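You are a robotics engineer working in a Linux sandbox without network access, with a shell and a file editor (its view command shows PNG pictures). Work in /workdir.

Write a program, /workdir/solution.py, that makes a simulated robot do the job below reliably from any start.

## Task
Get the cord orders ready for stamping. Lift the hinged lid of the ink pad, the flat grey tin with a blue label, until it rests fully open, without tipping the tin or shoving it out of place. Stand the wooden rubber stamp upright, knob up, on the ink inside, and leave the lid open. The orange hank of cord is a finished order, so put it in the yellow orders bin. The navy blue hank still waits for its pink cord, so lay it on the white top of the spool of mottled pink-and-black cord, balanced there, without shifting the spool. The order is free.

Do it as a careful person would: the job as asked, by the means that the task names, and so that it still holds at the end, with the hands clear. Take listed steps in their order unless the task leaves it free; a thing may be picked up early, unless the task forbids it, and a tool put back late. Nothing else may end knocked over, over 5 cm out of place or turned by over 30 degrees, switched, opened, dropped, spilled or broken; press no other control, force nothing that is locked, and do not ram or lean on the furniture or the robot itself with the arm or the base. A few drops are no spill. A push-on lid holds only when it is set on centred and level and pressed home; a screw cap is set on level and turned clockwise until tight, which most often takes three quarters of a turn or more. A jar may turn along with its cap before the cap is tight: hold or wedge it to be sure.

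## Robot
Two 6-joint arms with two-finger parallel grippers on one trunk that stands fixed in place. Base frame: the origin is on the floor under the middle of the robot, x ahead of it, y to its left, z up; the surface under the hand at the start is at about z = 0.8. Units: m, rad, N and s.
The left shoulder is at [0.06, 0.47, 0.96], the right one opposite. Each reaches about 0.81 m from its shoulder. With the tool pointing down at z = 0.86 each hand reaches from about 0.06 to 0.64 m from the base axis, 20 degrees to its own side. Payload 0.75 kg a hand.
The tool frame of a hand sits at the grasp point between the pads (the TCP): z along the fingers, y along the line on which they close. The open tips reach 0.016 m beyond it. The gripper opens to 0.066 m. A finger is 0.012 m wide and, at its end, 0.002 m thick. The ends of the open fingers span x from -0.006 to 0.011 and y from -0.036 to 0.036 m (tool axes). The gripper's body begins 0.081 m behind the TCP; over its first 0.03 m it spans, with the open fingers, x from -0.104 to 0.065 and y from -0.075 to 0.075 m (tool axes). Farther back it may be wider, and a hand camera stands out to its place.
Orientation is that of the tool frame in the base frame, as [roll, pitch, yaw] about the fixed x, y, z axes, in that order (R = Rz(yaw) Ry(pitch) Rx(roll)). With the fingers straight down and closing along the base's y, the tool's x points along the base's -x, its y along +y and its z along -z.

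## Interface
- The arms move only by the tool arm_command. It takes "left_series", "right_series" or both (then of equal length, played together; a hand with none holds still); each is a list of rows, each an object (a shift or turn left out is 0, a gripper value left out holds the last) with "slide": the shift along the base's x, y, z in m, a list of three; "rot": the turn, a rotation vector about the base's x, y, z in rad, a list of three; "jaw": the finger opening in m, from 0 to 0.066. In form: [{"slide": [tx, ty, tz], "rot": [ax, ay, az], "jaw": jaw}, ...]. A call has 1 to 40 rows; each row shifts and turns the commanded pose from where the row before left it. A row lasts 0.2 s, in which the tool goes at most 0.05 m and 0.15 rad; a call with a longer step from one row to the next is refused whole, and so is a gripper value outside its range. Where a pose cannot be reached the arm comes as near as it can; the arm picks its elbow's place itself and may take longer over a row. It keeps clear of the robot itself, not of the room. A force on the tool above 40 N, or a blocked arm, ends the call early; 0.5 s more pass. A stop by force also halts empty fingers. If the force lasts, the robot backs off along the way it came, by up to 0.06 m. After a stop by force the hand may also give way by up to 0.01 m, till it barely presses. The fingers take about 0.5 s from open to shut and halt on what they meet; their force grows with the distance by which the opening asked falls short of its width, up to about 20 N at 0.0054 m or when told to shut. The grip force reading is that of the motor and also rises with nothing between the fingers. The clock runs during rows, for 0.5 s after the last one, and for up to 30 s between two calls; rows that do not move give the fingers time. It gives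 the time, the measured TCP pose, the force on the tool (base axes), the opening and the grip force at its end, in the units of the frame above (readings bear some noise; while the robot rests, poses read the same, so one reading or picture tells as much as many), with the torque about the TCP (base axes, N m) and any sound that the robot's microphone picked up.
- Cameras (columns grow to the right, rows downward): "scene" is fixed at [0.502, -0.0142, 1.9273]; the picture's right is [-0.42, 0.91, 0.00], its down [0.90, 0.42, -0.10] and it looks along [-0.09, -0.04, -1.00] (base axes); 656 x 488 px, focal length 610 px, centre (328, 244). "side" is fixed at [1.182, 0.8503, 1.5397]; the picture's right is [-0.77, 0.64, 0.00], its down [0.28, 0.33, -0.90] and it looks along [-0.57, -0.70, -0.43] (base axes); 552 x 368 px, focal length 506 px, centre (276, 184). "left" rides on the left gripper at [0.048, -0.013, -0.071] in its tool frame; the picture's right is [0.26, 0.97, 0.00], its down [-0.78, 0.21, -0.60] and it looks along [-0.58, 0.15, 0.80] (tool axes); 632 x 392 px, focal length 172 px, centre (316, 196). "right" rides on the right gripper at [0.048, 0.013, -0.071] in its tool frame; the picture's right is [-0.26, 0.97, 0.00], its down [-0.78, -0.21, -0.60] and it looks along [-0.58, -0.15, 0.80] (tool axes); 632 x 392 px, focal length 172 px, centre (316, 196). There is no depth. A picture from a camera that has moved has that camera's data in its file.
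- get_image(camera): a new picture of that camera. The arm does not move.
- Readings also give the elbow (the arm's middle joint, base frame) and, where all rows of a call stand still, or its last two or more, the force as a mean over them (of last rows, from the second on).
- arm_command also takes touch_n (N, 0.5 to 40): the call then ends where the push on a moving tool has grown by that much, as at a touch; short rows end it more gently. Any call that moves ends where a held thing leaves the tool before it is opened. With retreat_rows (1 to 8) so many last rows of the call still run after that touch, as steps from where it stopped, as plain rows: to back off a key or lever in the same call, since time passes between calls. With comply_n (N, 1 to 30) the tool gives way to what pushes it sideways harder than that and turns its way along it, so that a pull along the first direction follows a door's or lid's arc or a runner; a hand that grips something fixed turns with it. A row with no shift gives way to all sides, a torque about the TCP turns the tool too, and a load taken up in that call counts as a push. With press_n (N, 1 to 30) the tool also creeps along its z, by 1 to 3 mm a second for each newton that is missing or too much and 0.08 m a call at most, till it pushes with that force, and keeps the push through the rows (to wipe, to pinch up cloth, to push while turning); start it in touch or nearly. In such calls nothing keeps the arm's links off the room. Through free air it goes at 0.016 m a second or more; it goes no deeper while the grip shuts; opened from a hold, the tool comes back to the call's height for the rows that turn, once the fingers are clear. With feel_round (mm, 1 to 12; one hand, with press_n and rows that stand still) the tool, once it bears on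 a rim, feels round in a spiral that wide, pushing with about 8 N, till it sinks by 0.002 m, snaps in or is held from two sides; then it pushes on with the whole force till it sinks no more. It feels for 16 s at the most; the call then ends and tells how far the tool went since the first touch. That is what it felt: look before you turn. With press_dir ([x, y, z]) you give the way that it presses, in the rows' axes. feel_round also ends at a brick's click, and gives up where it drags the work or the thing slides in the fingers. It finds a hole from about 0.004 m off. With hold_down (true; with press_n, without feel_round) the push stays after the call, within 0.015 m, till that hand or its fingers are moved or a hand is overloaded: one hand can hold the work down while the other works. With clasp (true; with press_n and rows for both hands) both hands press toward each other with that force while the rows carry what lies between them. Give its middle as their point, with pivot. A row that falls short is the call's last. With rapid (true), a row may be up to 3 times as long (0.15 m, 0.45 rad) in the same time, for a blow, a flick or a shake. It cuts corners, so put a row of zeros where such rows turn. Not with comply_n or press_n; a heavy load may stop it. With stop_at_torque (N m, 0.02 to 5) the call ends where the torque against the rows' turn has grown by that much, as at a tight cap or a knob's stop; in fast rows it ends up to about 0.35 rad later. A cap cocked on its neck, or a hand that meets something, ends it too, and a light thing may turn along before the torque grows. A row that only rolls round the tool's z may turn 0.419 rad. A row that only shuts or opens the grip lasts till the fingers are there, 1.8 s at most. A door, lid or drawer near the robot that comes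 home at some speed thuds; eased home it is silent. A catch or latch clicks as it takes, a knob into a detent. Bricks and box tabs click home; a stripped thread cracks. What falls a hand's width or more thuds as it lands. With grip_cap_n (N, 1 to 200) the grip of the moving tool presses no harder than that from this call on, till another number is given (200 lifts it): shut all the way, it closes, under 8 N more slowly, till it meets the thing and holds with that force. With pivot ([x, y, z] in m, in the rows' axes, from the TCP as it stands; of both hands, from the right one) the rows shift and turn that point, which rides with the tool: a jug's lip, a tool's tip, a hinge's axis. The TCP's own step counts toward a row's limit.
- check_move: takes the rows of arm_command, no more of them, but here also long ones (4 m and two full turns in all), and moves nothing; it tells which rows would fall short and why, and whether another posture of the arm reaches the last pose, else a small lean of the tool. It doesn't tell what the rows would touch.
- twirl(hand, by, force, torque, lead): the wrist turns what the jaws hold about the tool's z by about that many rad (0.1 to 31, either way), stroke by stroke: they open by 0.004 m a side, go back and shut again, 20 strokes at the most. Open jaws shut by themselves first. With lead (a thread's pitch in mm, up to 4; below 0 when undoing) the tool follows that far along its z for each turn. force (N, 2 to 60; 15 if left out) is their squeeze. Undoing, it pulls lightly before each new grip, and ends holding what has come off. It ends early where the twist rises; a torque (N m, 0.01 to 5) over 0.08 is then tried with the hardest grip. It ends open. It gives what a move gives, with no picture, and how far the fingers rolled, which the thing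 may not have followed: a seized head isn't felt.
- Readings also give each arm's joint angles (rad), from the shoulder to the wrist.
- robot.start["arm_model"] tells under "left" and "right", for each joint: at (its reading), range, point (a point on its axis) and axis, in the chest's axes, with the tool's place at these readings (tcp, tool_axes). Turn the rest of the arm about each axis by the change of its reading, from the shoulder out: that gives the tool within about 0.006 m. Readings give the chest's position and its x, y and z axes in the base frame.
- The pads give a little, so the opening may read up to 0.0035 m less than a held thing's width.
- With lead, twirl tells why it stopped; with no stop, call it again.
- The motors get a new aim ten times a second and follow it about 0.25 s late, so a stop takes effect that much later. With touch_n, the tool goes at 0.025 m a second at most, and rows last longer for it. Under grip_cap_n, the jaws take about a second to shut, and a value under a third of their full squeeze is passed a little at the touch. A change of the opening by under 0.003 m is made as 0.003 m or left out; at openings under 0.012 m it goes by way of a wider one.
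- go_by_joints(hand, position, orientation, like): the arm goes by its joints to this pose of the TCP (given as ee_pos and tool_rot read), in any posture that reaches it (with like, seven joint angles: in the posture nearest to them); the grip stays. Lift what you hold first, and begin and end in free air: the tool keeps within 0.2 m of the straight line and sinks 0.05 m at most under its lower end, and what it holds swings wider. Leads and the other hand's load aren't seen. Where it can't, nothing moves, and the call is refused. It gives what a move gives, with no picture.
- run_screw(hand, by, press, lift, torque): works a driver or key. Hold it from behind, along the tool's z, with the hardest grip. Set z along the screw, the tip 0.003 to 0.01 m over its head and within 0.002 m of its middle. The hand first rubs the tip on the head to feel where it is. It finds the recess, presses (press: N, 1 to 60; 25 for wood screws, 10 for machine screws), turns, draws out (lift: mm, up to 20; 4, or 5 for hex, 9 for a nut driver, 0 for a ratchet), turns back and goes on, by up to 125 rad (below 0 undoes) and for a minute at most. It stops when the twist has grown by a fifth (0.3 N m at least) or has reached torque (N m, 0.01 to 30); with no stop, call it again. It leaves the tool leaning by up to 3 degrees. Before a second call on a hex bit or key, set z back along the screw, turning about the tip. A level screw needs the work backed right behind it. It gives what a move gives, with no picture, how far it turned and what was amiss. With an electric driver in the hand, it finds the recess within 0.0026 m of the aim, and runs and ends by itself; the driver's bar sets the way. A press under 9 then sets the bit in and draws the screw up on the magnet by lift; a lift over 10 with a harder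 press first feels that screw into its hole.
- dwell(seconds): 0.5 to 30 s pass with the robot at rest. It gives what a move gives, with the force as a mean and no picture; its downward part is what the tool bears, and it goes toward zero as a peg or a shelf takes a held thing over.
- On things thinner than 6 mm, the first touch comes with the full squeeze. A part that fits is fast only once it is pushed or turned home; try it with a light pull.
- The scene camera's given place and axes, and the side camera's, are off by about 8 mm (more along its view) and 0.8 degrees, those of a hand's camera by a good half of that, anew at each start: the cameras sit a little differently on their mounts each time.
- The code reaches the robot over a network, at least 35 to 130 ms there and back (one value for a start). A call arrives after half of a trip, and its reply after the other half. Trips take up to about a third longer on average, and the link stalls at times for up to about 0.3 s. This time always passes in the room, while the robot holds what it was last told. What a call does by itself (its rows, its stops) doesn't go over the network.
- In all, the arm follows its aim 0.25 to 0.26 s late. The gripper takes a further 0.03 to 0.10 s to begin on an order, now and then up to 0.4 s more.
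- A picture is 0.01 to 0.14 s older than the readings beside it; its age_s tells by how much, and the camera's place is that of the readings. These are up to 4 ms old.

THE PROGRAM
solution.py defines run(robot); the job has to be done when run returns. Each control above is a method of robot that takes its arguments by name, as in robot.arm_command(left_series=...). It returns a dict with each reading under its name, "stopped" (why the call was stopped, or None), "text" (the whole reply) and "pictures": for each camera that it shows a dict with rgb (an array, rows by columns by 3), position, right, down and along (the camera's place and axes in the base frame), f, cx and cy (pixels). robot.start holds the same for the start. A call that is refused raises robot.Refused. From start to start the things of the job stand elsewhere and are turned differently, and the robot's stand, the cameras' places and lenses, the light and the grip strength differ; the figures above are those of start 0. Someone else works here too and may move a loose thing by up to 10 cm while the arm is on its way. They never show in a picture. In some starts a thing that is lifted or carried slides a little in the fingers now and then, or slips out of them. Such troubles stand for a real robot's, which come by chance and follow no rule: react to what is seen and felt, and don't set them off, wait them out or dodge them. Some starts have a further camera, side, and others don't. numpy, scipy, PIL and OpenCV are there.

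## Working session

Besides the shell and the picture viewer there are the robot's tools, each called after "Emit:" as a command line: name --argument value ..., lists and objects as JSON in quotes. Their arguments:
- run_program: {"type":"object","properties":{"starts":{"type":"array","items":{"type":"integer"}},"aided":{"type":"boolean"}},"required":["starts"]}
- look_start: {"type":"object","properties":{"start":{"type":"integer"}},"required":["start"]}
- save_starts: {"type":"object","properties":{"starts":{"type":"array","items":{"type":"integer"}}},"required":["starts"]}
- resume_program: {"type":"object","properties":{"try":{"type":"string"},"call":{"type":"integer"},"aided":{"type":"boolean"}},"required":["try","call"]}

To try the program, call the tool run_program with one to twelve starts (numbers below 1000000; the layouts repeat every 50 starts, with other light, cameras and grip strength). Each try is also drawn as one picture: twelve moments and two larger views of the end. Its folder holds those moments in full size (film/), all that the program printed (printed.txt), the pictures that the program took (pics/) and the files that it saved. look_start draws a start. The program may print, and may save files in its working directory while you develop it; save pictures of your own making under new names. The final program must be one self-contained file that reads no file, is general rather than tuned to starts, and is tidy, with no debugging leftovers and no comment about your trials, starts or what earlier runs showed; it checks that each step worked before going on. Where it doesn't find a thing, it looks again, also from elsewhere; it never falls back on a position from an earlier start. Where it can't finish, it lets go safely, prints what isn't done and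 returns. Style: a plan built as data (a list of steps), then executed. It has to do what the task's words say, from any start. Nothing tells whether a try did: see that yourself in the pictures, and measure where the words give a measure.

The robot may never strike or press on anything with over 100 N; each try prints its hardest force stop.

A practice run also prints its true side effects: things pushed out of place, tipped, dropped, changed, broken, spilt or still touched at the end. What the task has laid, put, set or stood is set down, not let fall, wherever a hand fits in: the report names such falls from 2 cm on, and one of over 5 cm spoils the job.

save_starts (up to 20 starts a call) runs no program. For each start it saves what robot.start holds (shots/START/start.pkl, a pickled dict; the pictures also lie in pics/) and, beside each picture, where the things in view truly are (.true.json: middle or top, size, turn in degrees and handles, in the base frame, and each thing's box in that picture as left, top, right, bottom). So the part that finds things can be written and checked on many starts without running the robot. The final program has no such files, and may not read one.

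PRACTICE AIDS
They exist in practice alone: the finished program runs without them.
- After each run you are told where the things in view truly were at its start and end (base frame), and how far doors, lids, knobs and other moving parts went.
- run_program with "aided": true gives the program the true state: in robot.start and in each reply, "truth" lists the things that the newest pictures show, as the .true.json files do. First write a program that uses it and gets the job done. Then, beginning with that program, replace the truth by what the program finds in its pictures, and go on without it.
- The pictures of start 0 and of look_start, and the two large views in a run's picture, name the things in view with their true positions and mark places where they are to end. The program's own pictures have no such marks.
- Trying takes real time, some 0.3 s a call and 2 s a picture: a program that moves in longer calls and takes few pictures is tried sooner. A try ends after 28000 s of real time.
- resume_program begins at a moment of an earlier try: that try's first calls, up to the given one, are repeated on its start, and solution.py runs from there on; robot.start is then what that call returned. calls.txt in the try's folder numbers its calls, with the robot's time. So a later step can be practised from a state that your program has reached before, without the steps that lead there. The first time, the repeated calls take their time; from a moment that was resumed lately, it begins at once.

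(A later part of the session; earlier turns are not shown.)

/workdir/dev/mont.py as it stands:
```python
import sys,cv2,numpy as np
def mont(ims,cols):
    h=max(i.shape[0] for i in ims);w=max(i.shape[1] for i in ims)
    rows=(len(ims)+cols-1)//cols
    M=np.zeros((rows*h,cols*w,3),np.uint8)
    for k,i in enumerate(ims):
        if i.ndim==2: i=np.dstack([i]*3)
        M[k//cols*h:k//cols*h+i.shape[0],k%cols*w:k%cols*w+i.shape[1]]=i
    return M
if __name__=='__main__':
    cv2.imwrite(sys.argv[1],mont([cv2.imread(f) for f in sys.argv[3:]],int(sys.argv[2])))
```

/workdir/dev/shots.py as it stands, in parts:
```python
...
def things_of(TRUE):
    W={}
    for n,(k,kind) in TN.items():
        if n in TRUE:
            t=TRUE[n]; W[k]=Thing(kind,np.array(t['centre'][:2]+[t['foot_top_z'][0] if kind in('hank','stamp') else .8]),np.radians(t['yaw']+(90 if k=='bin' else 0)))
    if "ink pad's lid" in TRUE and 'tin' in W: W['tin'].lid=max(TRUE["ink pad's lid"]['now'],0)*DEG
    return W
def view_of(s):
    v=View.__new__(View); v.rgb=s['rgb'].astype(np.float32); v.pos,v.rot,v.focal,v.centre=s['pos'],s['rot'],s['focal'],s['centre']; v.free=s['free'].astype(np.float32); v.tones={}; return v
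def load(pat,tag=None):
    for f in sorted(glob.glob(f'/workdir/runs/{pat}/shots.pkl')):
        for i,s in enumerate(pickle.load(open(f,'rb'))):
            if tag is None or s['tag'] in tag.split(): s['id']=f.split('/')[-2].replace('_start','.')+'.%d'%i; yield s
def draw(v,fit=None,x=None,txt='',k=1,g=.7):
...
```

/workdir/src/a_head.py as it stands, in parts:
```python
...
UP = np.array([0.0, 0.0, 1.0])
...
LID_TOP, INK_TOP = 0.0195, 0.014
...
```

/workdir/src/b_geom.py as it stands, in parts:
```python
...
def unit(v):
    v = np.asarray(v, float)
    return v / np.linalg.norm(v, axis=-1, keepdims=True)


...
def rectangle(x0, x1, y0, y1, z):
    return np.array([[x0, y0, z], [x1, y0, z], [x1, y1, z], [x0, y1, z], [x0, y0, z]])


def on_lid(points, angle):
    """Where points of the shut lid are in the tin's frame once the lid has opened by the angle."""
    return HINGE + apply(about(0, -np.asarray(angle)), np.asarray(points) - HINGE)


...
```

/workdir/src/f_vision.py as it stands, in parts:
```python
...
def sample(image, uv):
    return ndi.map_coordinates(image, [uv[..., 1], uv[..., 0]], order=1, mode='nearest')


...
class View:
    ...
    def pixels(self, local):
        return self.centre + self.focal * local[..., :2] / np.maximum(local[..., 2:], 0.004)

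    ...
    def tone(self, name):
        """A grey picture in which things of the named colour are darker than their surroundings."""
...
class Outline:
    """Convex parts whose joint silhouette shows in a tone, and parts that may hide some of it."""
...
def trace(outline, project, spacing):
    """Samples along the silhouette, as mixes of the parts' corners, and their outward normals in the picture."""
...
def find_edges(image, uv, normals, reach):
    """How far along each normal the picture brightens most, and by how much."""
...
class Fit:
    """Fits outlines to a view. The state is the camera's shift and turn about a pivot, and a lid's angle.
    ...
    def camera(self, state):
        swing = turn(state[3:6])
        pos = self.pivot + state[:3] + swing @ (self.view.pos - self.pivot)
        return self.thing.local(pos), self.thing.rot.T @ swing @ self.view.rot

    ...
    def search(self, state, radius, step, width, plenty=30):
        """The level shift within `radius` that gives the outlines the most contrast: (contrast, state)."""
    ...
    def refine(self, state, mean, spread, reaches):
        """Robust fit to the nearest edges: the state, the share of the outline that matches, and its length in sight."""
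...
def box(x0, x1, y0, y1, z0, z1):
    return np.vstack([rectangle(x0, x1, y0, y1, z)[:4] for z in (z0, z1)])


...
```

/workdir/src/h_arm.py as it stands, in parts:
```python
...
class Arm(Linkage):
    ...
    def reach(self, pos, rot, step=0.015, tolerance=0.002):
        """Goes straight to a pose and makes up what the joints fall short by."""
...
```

View /workdir/runs/008_start4/film.png

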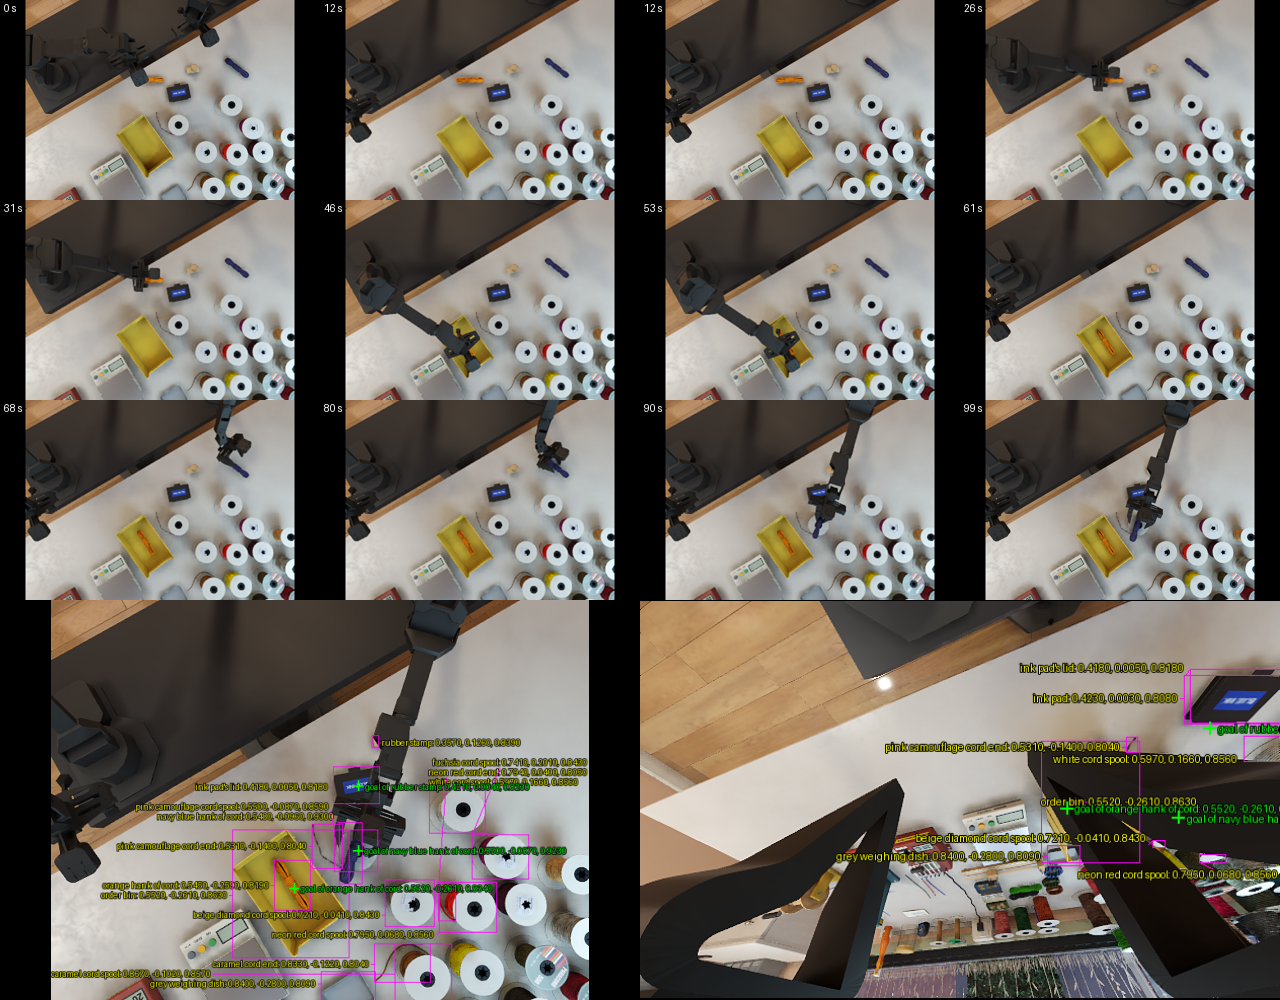

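```bash
cd /workdir; cat > /tmp/t.py <<'EOF'
exec(open('/workdir/dev/shots.py').read())
ims=[]
for pat in('008_start26','008_start6'):
  S=list(load(pat,'stamp tin'))[-4:]
  for s in S[1:]:
    print(s['id'],s['tag'],s['true']["ink pad's lid"]['now'],s['tool'][0],s['tool'][1][:,2],s['tool'][1][:,0]); ims.append(draw(view_of(s),txt=s['id']))
cv2.imwrite('/tmp/m.png',mont(ims,3))
EOF
python3 /tmp/t.py; tail -16 runs/008_start26/calls.txt | cut -c1-150
```

```text
008.26.13 stamp 130.0 [0.507 0.079 0.918] [ 0.418  0.287 -0.862] [-0.741 -0.442 -0.506]
008.26.14 stamp 130.0 [0.516 0.089 0.893] [ 0.424  0.264 -0.866] [-0.739 -0.453 -0.499]
008.26.15 tin 38.6 [ 0.455 -0.017  0.918] [ 0.427 -0.207 -0.88 ] [-0.808  0.35  -0.474]
008.6.18 stamp 129.9 [0.325 0.142 0.93 ] [ 0.344 -0.04  -0.938] [-0.927  0.144 -0.346]
008.6.19 stamp 129.9 [0.335 0.137 0.899] [ 0.35  -0.058 -0.935] [-0.926  0.13  -0.355]
008.6.20 tin 122.5 [0.438 0.115 0.91 ] [-0.113 -0.327 -0.938] [ 0.163  0.925 -0.342]
91 182.9 s arm_command
92 183.7 s arm_command
93 185.2 s arm_command
94 186.8 s arm_command
95 189.6 s arm_command
96 189.7 s get_image
97 190.5 s arm_command
98 191.7 s arm_command
99 192.5 s arm_command
100 193.6 s arm_command
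101 195.1 s arm_command
102 195.9 s arm_command
103 197.2 s arm_command
104 198.6 s arm_command
105 205.6 s arm_command
106 205.7 s get_image
```

View /tmp/m.png

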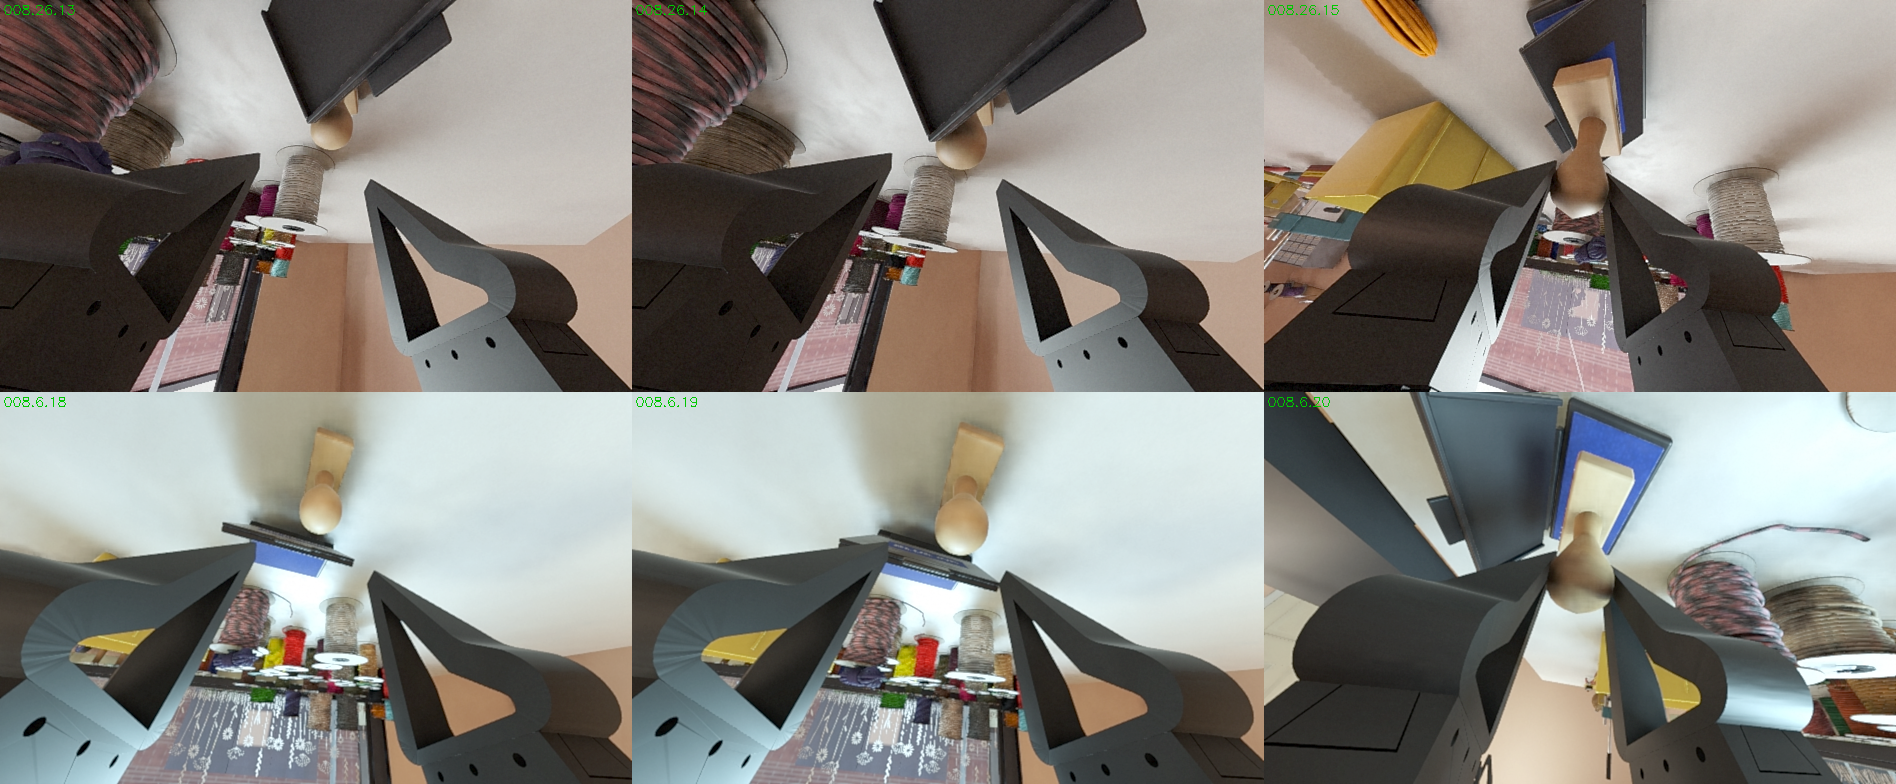

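```bash
cd /workdir; cat > /tmp/t.py <<'EOF'
exec(open('/workdir/dev/shots.py').read())
o=list(load('008*','orange')); n=list(load('008*','navy')); p=list(load('008*','pink')); b=list(load('008*','bin'))
ims=[draw(view_of(s),txt=s['id']) for s in [o[1],n[1],n[2]]+[p[0],p[2],p[3]]+b[:3]]
cv2.imwrite('/tmp/m.png',mont(ims,3))
EOF
python3 /tmp/t.py
```

```text
(no output)
```

View /tmp/m.png

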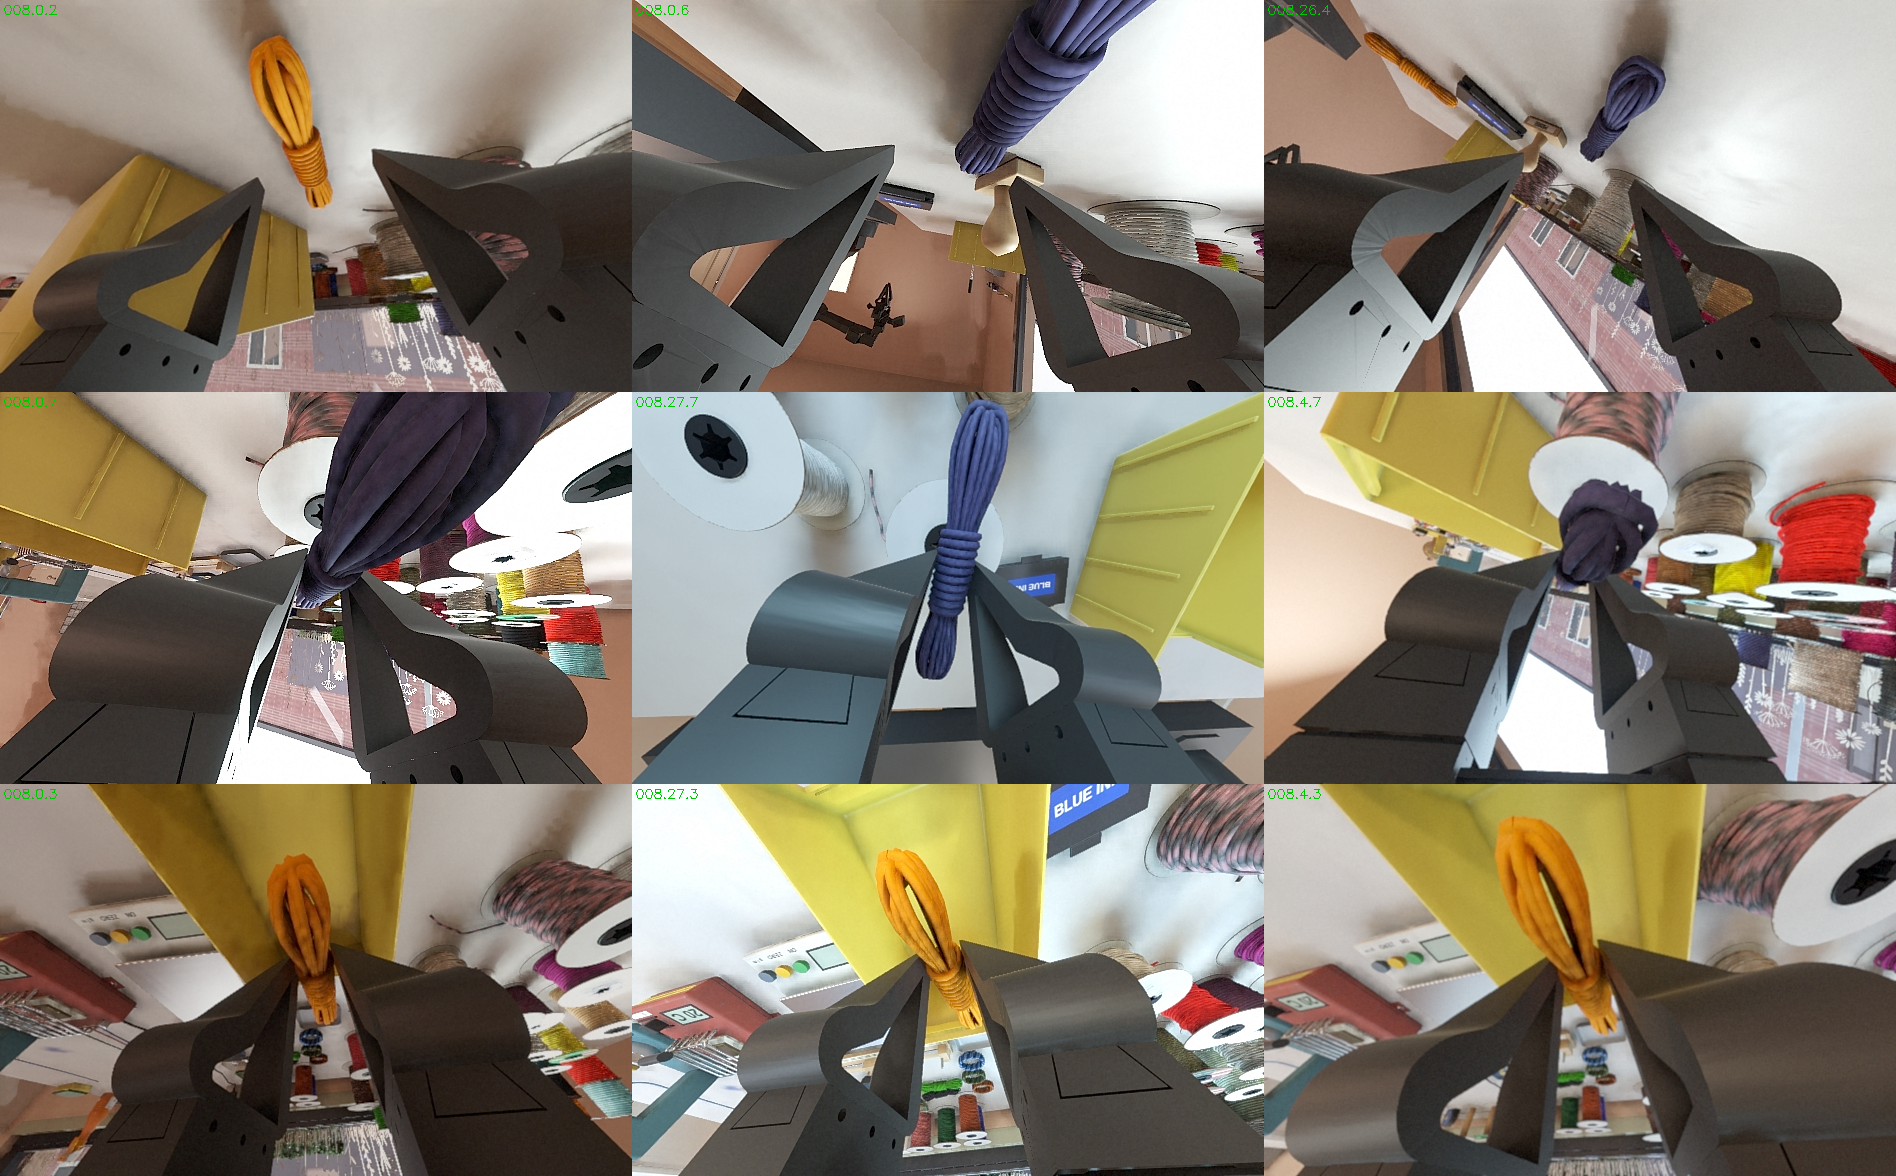

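```bash
cd /workdir; cat > dev/calib.py <<'EOF'
exec(open('/workdir/dev/shots.py').read())
SP=np.array([.02,.02,.008,.06,.06,.06,1e-4])
def calibrate(make,g,items,iters=5,reach=(4,3,2,2,2),sg=.003,sp=SP):
    keys=list(g); v0=np.array([g[k] for k in keys]); v=v0.copy(); M=lambda v:make(**dict(zip(keys,v)))
    X=[]
    for view,t,piv in items:
        fit=Fit(view,M(v),t,piv); x=np.r_[np.zeros(6),t.lid]; _,x=fit.search(x,.03,.003,5); X.append(fit.refine(x,np.r_[np.zeros(6),t.lid],sp,(8,5,3))[0])
    for it in range(iters):
        H=np.eye(len(v))/sg**2; b=(v-v0)/sg**2; Q=[]
        for i,(view,t,piv) in enumerate(items):
            fit=Fit(view,M(v),t,piv); mean=np.r_[np.zeros(6),t.lid]; x,q,n=fit.refine(X[i],mean,sp,(reach[it],)*2); X[i]=x; Q.append(q)
            eye,ax=fit.camera(x); O=M(v)(x[6],eye); tr=[trace(o,lambda p:view.pixels((p-eye)@ax),4) for o in O]
            def uv(v,y):
                e,a=fit.camera(y); return np.vstack([view.pixels((m@np.vstack(o.parts)-e)@a) for (m,n),o in zip(tr,M(v)(x[6],eye))])
            U=uv(v,x); N=np.vstack([n for m,n in tr]); k=np.cumsum([0]+[len(n) for m,n in tr])
            off,st=np.hstack([find_edges(view.tone(o.tone),U[k[j]:k[j+1]],N[k[j]:k[j+1]],reach[it]) for j,o in enumerate(O)])
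            w=np.clip(st/6-.25,0,1)*(sample(view.free,U)>.99)/(1+(2*off/reach[it])**2)
            Jg=np.stack([((uv(v+d*1e-5,x)-U)*N).sum(1)*1e5 for d in np.eye(len(v))],1); Jx=np.stack([((uv(v,x+d*1e-5)-U)*N).sum(1)*1e5 for d in np.eye(7)[:6]],1)
            A=Jx.T@(Jx*w[:,None])+np.diag(1/sp[:6]**2); B=Jg.T@(Jx*w[:,None]); bx=Jx.T@(w*-off)+(x-mean)[:6]/sp[:6]**2
            H+=Jg.T@(Jg*w[:,None])-B@np.linalg.solve(A,B.T); b+=Jg.T@(w*-off)-B@np.linalg.solve(A,bx)
        v=v-np.linalg.solve(H,b)
    print('q',np.round(np.mean(Q),2),np.round(np.min(Q),2),{k:round(float(a),4) for k,a in zip(keys,v)}); X=np.array(X); print('mean',X.mean(0)[:6]*[1e3,1e3,1e3,57,57,57],'sd',X.std(0)[:6]*[1e3,1e3,1e3,57,57,57])
    return M(v),X
def items_of(pat,tag,ok=lambda s,t:True):
    out=[]
    for s in load(pat,tag):
        t=things_of(s['true'])[s['tag']]
        if ok(s,t): out.append((view_of(s),t,s['tool'][0]))
    return out
EOF
cat > /tmp/t.py <<'EOF'
exec(open('/workdir/dev/calib.py').read())
def make(bx,by0,by1,bz,ly0,ly1,lz0,lz1,ty,tz0,tz1,ix,iy0,iy1,iz,ax,ay0,ay1,az):
  def model(angle,eye):
    base = box(-bx,bx,by0,by1,0,bz); barrel = box(-0.039, 0.039, 0.034, 0.038, 0.015, 0.019)
    lid, tab, label = (on_lid(part, angle) for part in (box(-0.055, 0.055, ly0,ly1,lz0,lz1), box(-0.015, 0.015, ty, -0.038, tz0,tz1), rectangle(-ax,ax,ay0,ay1,az)[:4]))
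    ink = rectangle(-ix,ix,iy0,iy1,iz)[:4]
    outlines = [Outline('dark', [base, barrel, lid, tab]), Outline('blue', [label]), Outline('blue', [ink], [lid])]
    facing = unit(on_lid(eye, -angle) - LID_TOP * UP)[2]
    return outlines[:1] + outlines[1:2] * int(facing > 0.15) + outlines[2:] * int(facing < 0.5 and angle>.3)
  return model
g=dict(bx=.055,by0=-.038,by1=.034,bz=.0155,ly0=-.038,ly1=.034,lz0=.0155,lz1=.0195,ty=-.048,tz0=.016,tz1=.0185,ix=.052,iy0=-.035,iy1=.031,iz=.014,ax=.0357,ay0=-.0174,ay1=.0134,az=.0195)
I=items_of('00[78]*','tin'); print(len(I))
M,X=calibrate(make,g,I,8,(4,4,3,3,3,2,2,2))
sel=[i for i,it in enumerate(I) if it[1].lid>.3][1::3][:6]
cv2.imwrite('/tmp/m.png',mont([draw(I[i][0],Fit(I[i][0],M,*I[i][1:]),X[i],g=.5)[:300,100:532] for i in sel],3))
EOF
python3 /tmp/t.py
```

```text
44
q 0.8 0.37 {'bx': 0.0545, 'by0': -0.0358, 'by1': 0.0346, 'bz': 0.0096, 'ly0': -0.0371, 'ly1': 0.0348, 'lz0': 0.0143, 'lz1': 0.0208, 'ty': -0.0474, 'tz0': 0.0187, 'tz1': 0.0203, 'ix': 0.0501, 'iy0': -0.0319, 'iy1': 0.0306, 'iz': 0.0131, 'ax': 0.0358, 'ay0': -0.0169, 'ay1': 0.0143, 'az': 0.0213}
mean [-1.199  1.776  1.231  0.197 -0.559 -0.522] sd [6.397 6.825 4.515 2.053 2.626 2.46 ]
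```

View /tmp/m.png

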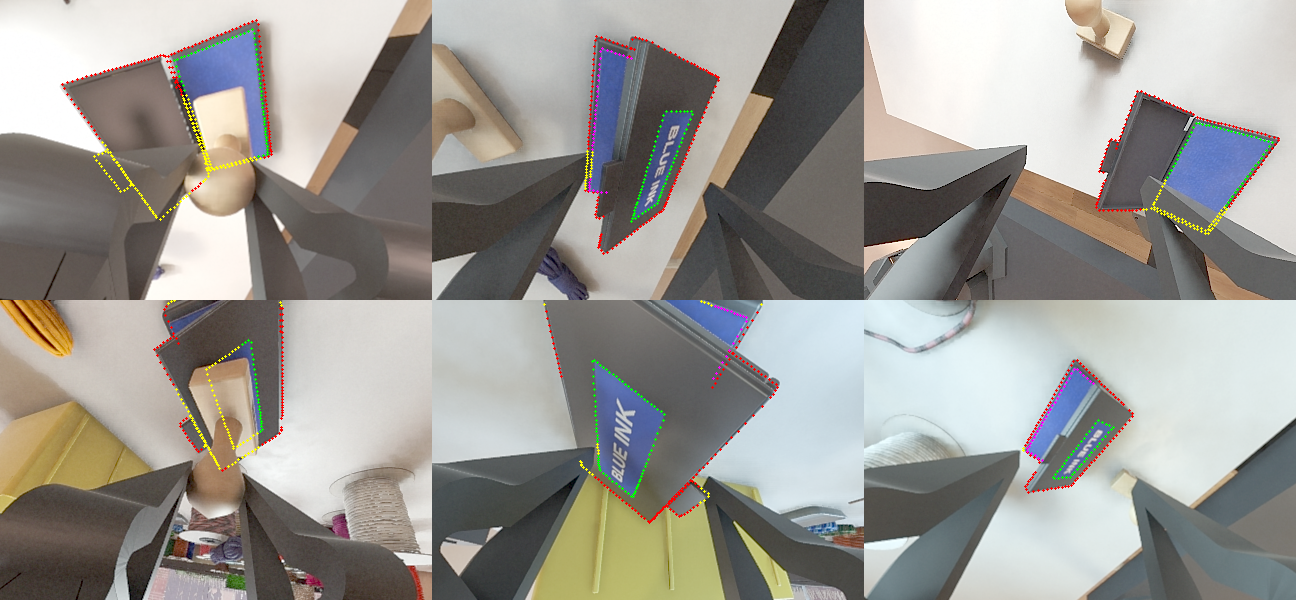

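```bash
cd /workdir; ls; ls src dev runs; wc -l src/*.py dev/*.py; cat src/a_head.py src/b_geom.py
```

```text
__pycache__
dev
pics
runs
shots
solution.py
src
start0
dev:
T.py
arm0.py
base0.py
build.sh
calib.py
crop.py
finger.py
kin0.py
lib0.py
lib1.py
lib2.py
lib3.py
mont.py
shots.py
t_carry.py
t_lid.py
tab.py
tinfit.py
vis0.py
vis1.py
x_aided.py
x_aided1.py

runs:
003_start0
004_start0
004_start1
004_start4
005_start0
005_start3
005_start9
006_start0
006_start1
007_start1
007_start2
008_start0
008_start26
008_start27
008_start4
008_start6
008_start8

src:
a_head.py
b_geom.py
c_kin.py
d_lidplan.py
e_carryplan.py
f_vision.py
h_arm.py
i_job.py
    38 src/a_head.py
   113 src/b_geom.py
   115 src/c_kin.py
   133 src/d_lidplan.py
   170 src/e_carryplan.py
   203 src/f_vision.py
   132 src/h_arm.py
   131 src/i_job.py
    13 dev/T.py
    59 dev/arm0.py
    36 dev/base0.py
    29 dev/calib.py
    21 dev/crop.py
    53 dev/finger.py
    31 dev/kin0.py
    67 dev/lib0.py
   102 dev/lib1.py
   158 dev/lib2.py
   217 dev/lib3.py
    11 dev/mont.py
    26 dev/shots.py
    16 dev/t_carry.py
    17 dev/t_lid.py
    11 dev/tab.py
    37 dev/tinfit.py
    35 dev/vis0.py
    56 dev/vis1.py
    29 dev/x_aided.py
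    36 dev/x_aided1.py
  2095 total
"""Get the cord orders ready for stamping.

The job is a list of steps (PLAN, at the end of the file). Each step finds its things with the scene camera, plans
against a model of the arm and the table, corrects by the hand's camera, acts, and is then checked by a new look.
Lengths are in metres and angles in radians.
"""
import itertools
from dataclasses import dataclass, field, replace

import cv2
import numpy as np
from scipy import ndimage as ndi
from scipy.spatial.transform import Rotation

HANDS = ('left', 'right')
TABLE = 0.8
UP = np.array([0.0, 0.0, 1.0])
DOWN = np.diag([-1.0, 1.0, -1.0])
DEG = np.pi / 180
JAW = 0.066

# The things, each in its own frame: origin on the table under its middle, x along its length.
HANK_HALF, HANK_RADIUS = 0.067, 0.0145
STAMP_BLOCK = np.array([0.031, 0.016, 0.022])
KNOB_HEIGHT, KNOB_RADIUS = 0.063, 0.015
BIN_HALF, BIN_RIM, BIN_FLOOR = np.array([0.1175, 0.075]), 0.125, 0.007
SPOOL_RADIUS, SPOOL_TOP = 0.046, 0.118
HINGE = np.array([0.0, 0.036, 0.017])
TAB_EDGE = np.array([0.0, -0.048, 0.016])
LID_TOP, INK_TOP = 0.0195, 0.014
PAD_MIDDLE = np.array([0.0, -0.002, INK_TOP])
LID_OPEN = 130 * DEG


class Setback(Exception):
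    """A step did not go as planned; the table is looked at afresh and the step is tried again."""


# ---------------------------------------------------------------- geometry

def unit(v):
    v = np.asarray(v, float)
    return v / np.linalg.norm(v, axis=-1, keepdims=True)


def wrap(angle, period=2 * np.pi):
    return (angle + period / 2) % period - period / 2


def about(axis, angle):
    """Rotation matrices about the x, y or z axis (0, 1, 2)."""
    angle = np.asarray(angle, float)
    i, j = (axis + 1) % 3, (axis + 2) % 3
    m = np.zeros(angle.shape + (3, 3))
    m[..., axis, axis] = 1
    m[..., i, i] = m[..., j, j] = np.cos(angle)
    m[..., j, i] = np.sin(angle)
    m[..., i, j] = -np.sin(angle)
    return m


def turn(rotvec):
    return Rotation.from_rotvec(rotvec).as_matrix()


def rotvec(rot):
    return Rotation.from_matrix(rot).as_rotvec()


def apply(rot, v):
    return (rot @ np.asarray(v, float)[..., None])[..., 0]


def grid(*axes):
    """All combinations of the given values, one flat array for each axis."""
    return [a.ravel() for a in np.meshgrid(*axes, indexing='ij')]


def polyline(corners, step):
    corners = np.asarray(corners, float)
    parts = [np.linspace(a, b, int(np.ceil(np.linalg.norm(b - a) / step)), endpoint=False)
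             for a, b in zip(corners, corners[1:])]
    return np.vstack(parts + [corners[-1:]])


def rectangle(x0, x1, y0, y1, z):
    return np.array([[x0, y0, z], [x1, y0, z], [x1, y1, z], [x0, y1, z], [x0, y0, z]])


def on_lid(points, angle):
    """Where points of the shut lid are in the tin's frame once the lid has opened by the angle."""
    return HINGE + apply(about(0, -np.asarray(angle)), np.asarray(points) - HINGE)


@dataclass
class Solid:
    """A box, or an upright cylinder, that the hand has to keep clear of."""
    middle: np.ndarray
    rot: np.ndarray
    half: tuple
    round: bool = False

    def distance(self, points):
        local = np.abs((points - self.middle) @ self.rot)
        if self.round:
            local = np.stack([np.hypot(local[:, 0], local[:, 1]), np.zeros(len(local)), local[:, 2]], 1)
        over = local - self.half
        return np.linalg.norm(np.maximum(over, 0), axis=1) + np.minimum(over.max(1), 0)


@dataclass
class Thing:
    kind: str
    pos: np.ndarray
    yaw: float = 0.0
    lid: float = 0.0

    @property
    def rot(self):
        return about(2, self.yaw)

    def place(self, points):
        return self.pos + np.asarray(points) @ self.rot.T

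    def local(self, points):
        return (np.asarray(points) - self.pos) @ self.rot

    def block(self, x, y, half_x, half_y, top, round=False):
        return Solid(self.place([x, y, 0]), self.rot, (half_x, half_y, top), round)

    def solids(self):
        if self.kind == 'hank':
            return [self.block(0, 0, HANK_HALF, HANK_RADIUS + 0.002, 2 * HANK_RADIUS)]
        if self.kind == 'stamp':
            return [self.block(0, 0, *STAMP_BLOCK),
                    self.block(0, 0, KNOB_RADIUS, KNOB_RADIUS, KNOB_HEIGHT + KNOB_RADIUS, True)]
        if self.kind == 'spool':
            return [self.block(0, 0, SPOOL_RADIUS + 0.004, SPOOL_RADIUS + 0.004, SPOOL_TOP, True)]
        if self.kind == 'bin':
            x, y = BIN_HALF - 0.003
            return [self.block(*wall, BIN_RIM) for s in (-1, 1)
                    for wall in ((s * x, 0, 0.003, y + 0.003), (0, s * y, x + 0.003, 0.003))]
        lid = Solid(self.place(on_lid([0, -0.007, 0.0175], self.lid)), self.rot @ about(0, -self.lid),
                    (0.055, 0.041, 0.002))
        return [self.block(0, 0, 0.055, 0.038, HINGE[2]), lid]


def solids_of(things, *leave_out):
    return [s for name, thing in things.items() if name not in leave_out for s in thing.solids()]
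```

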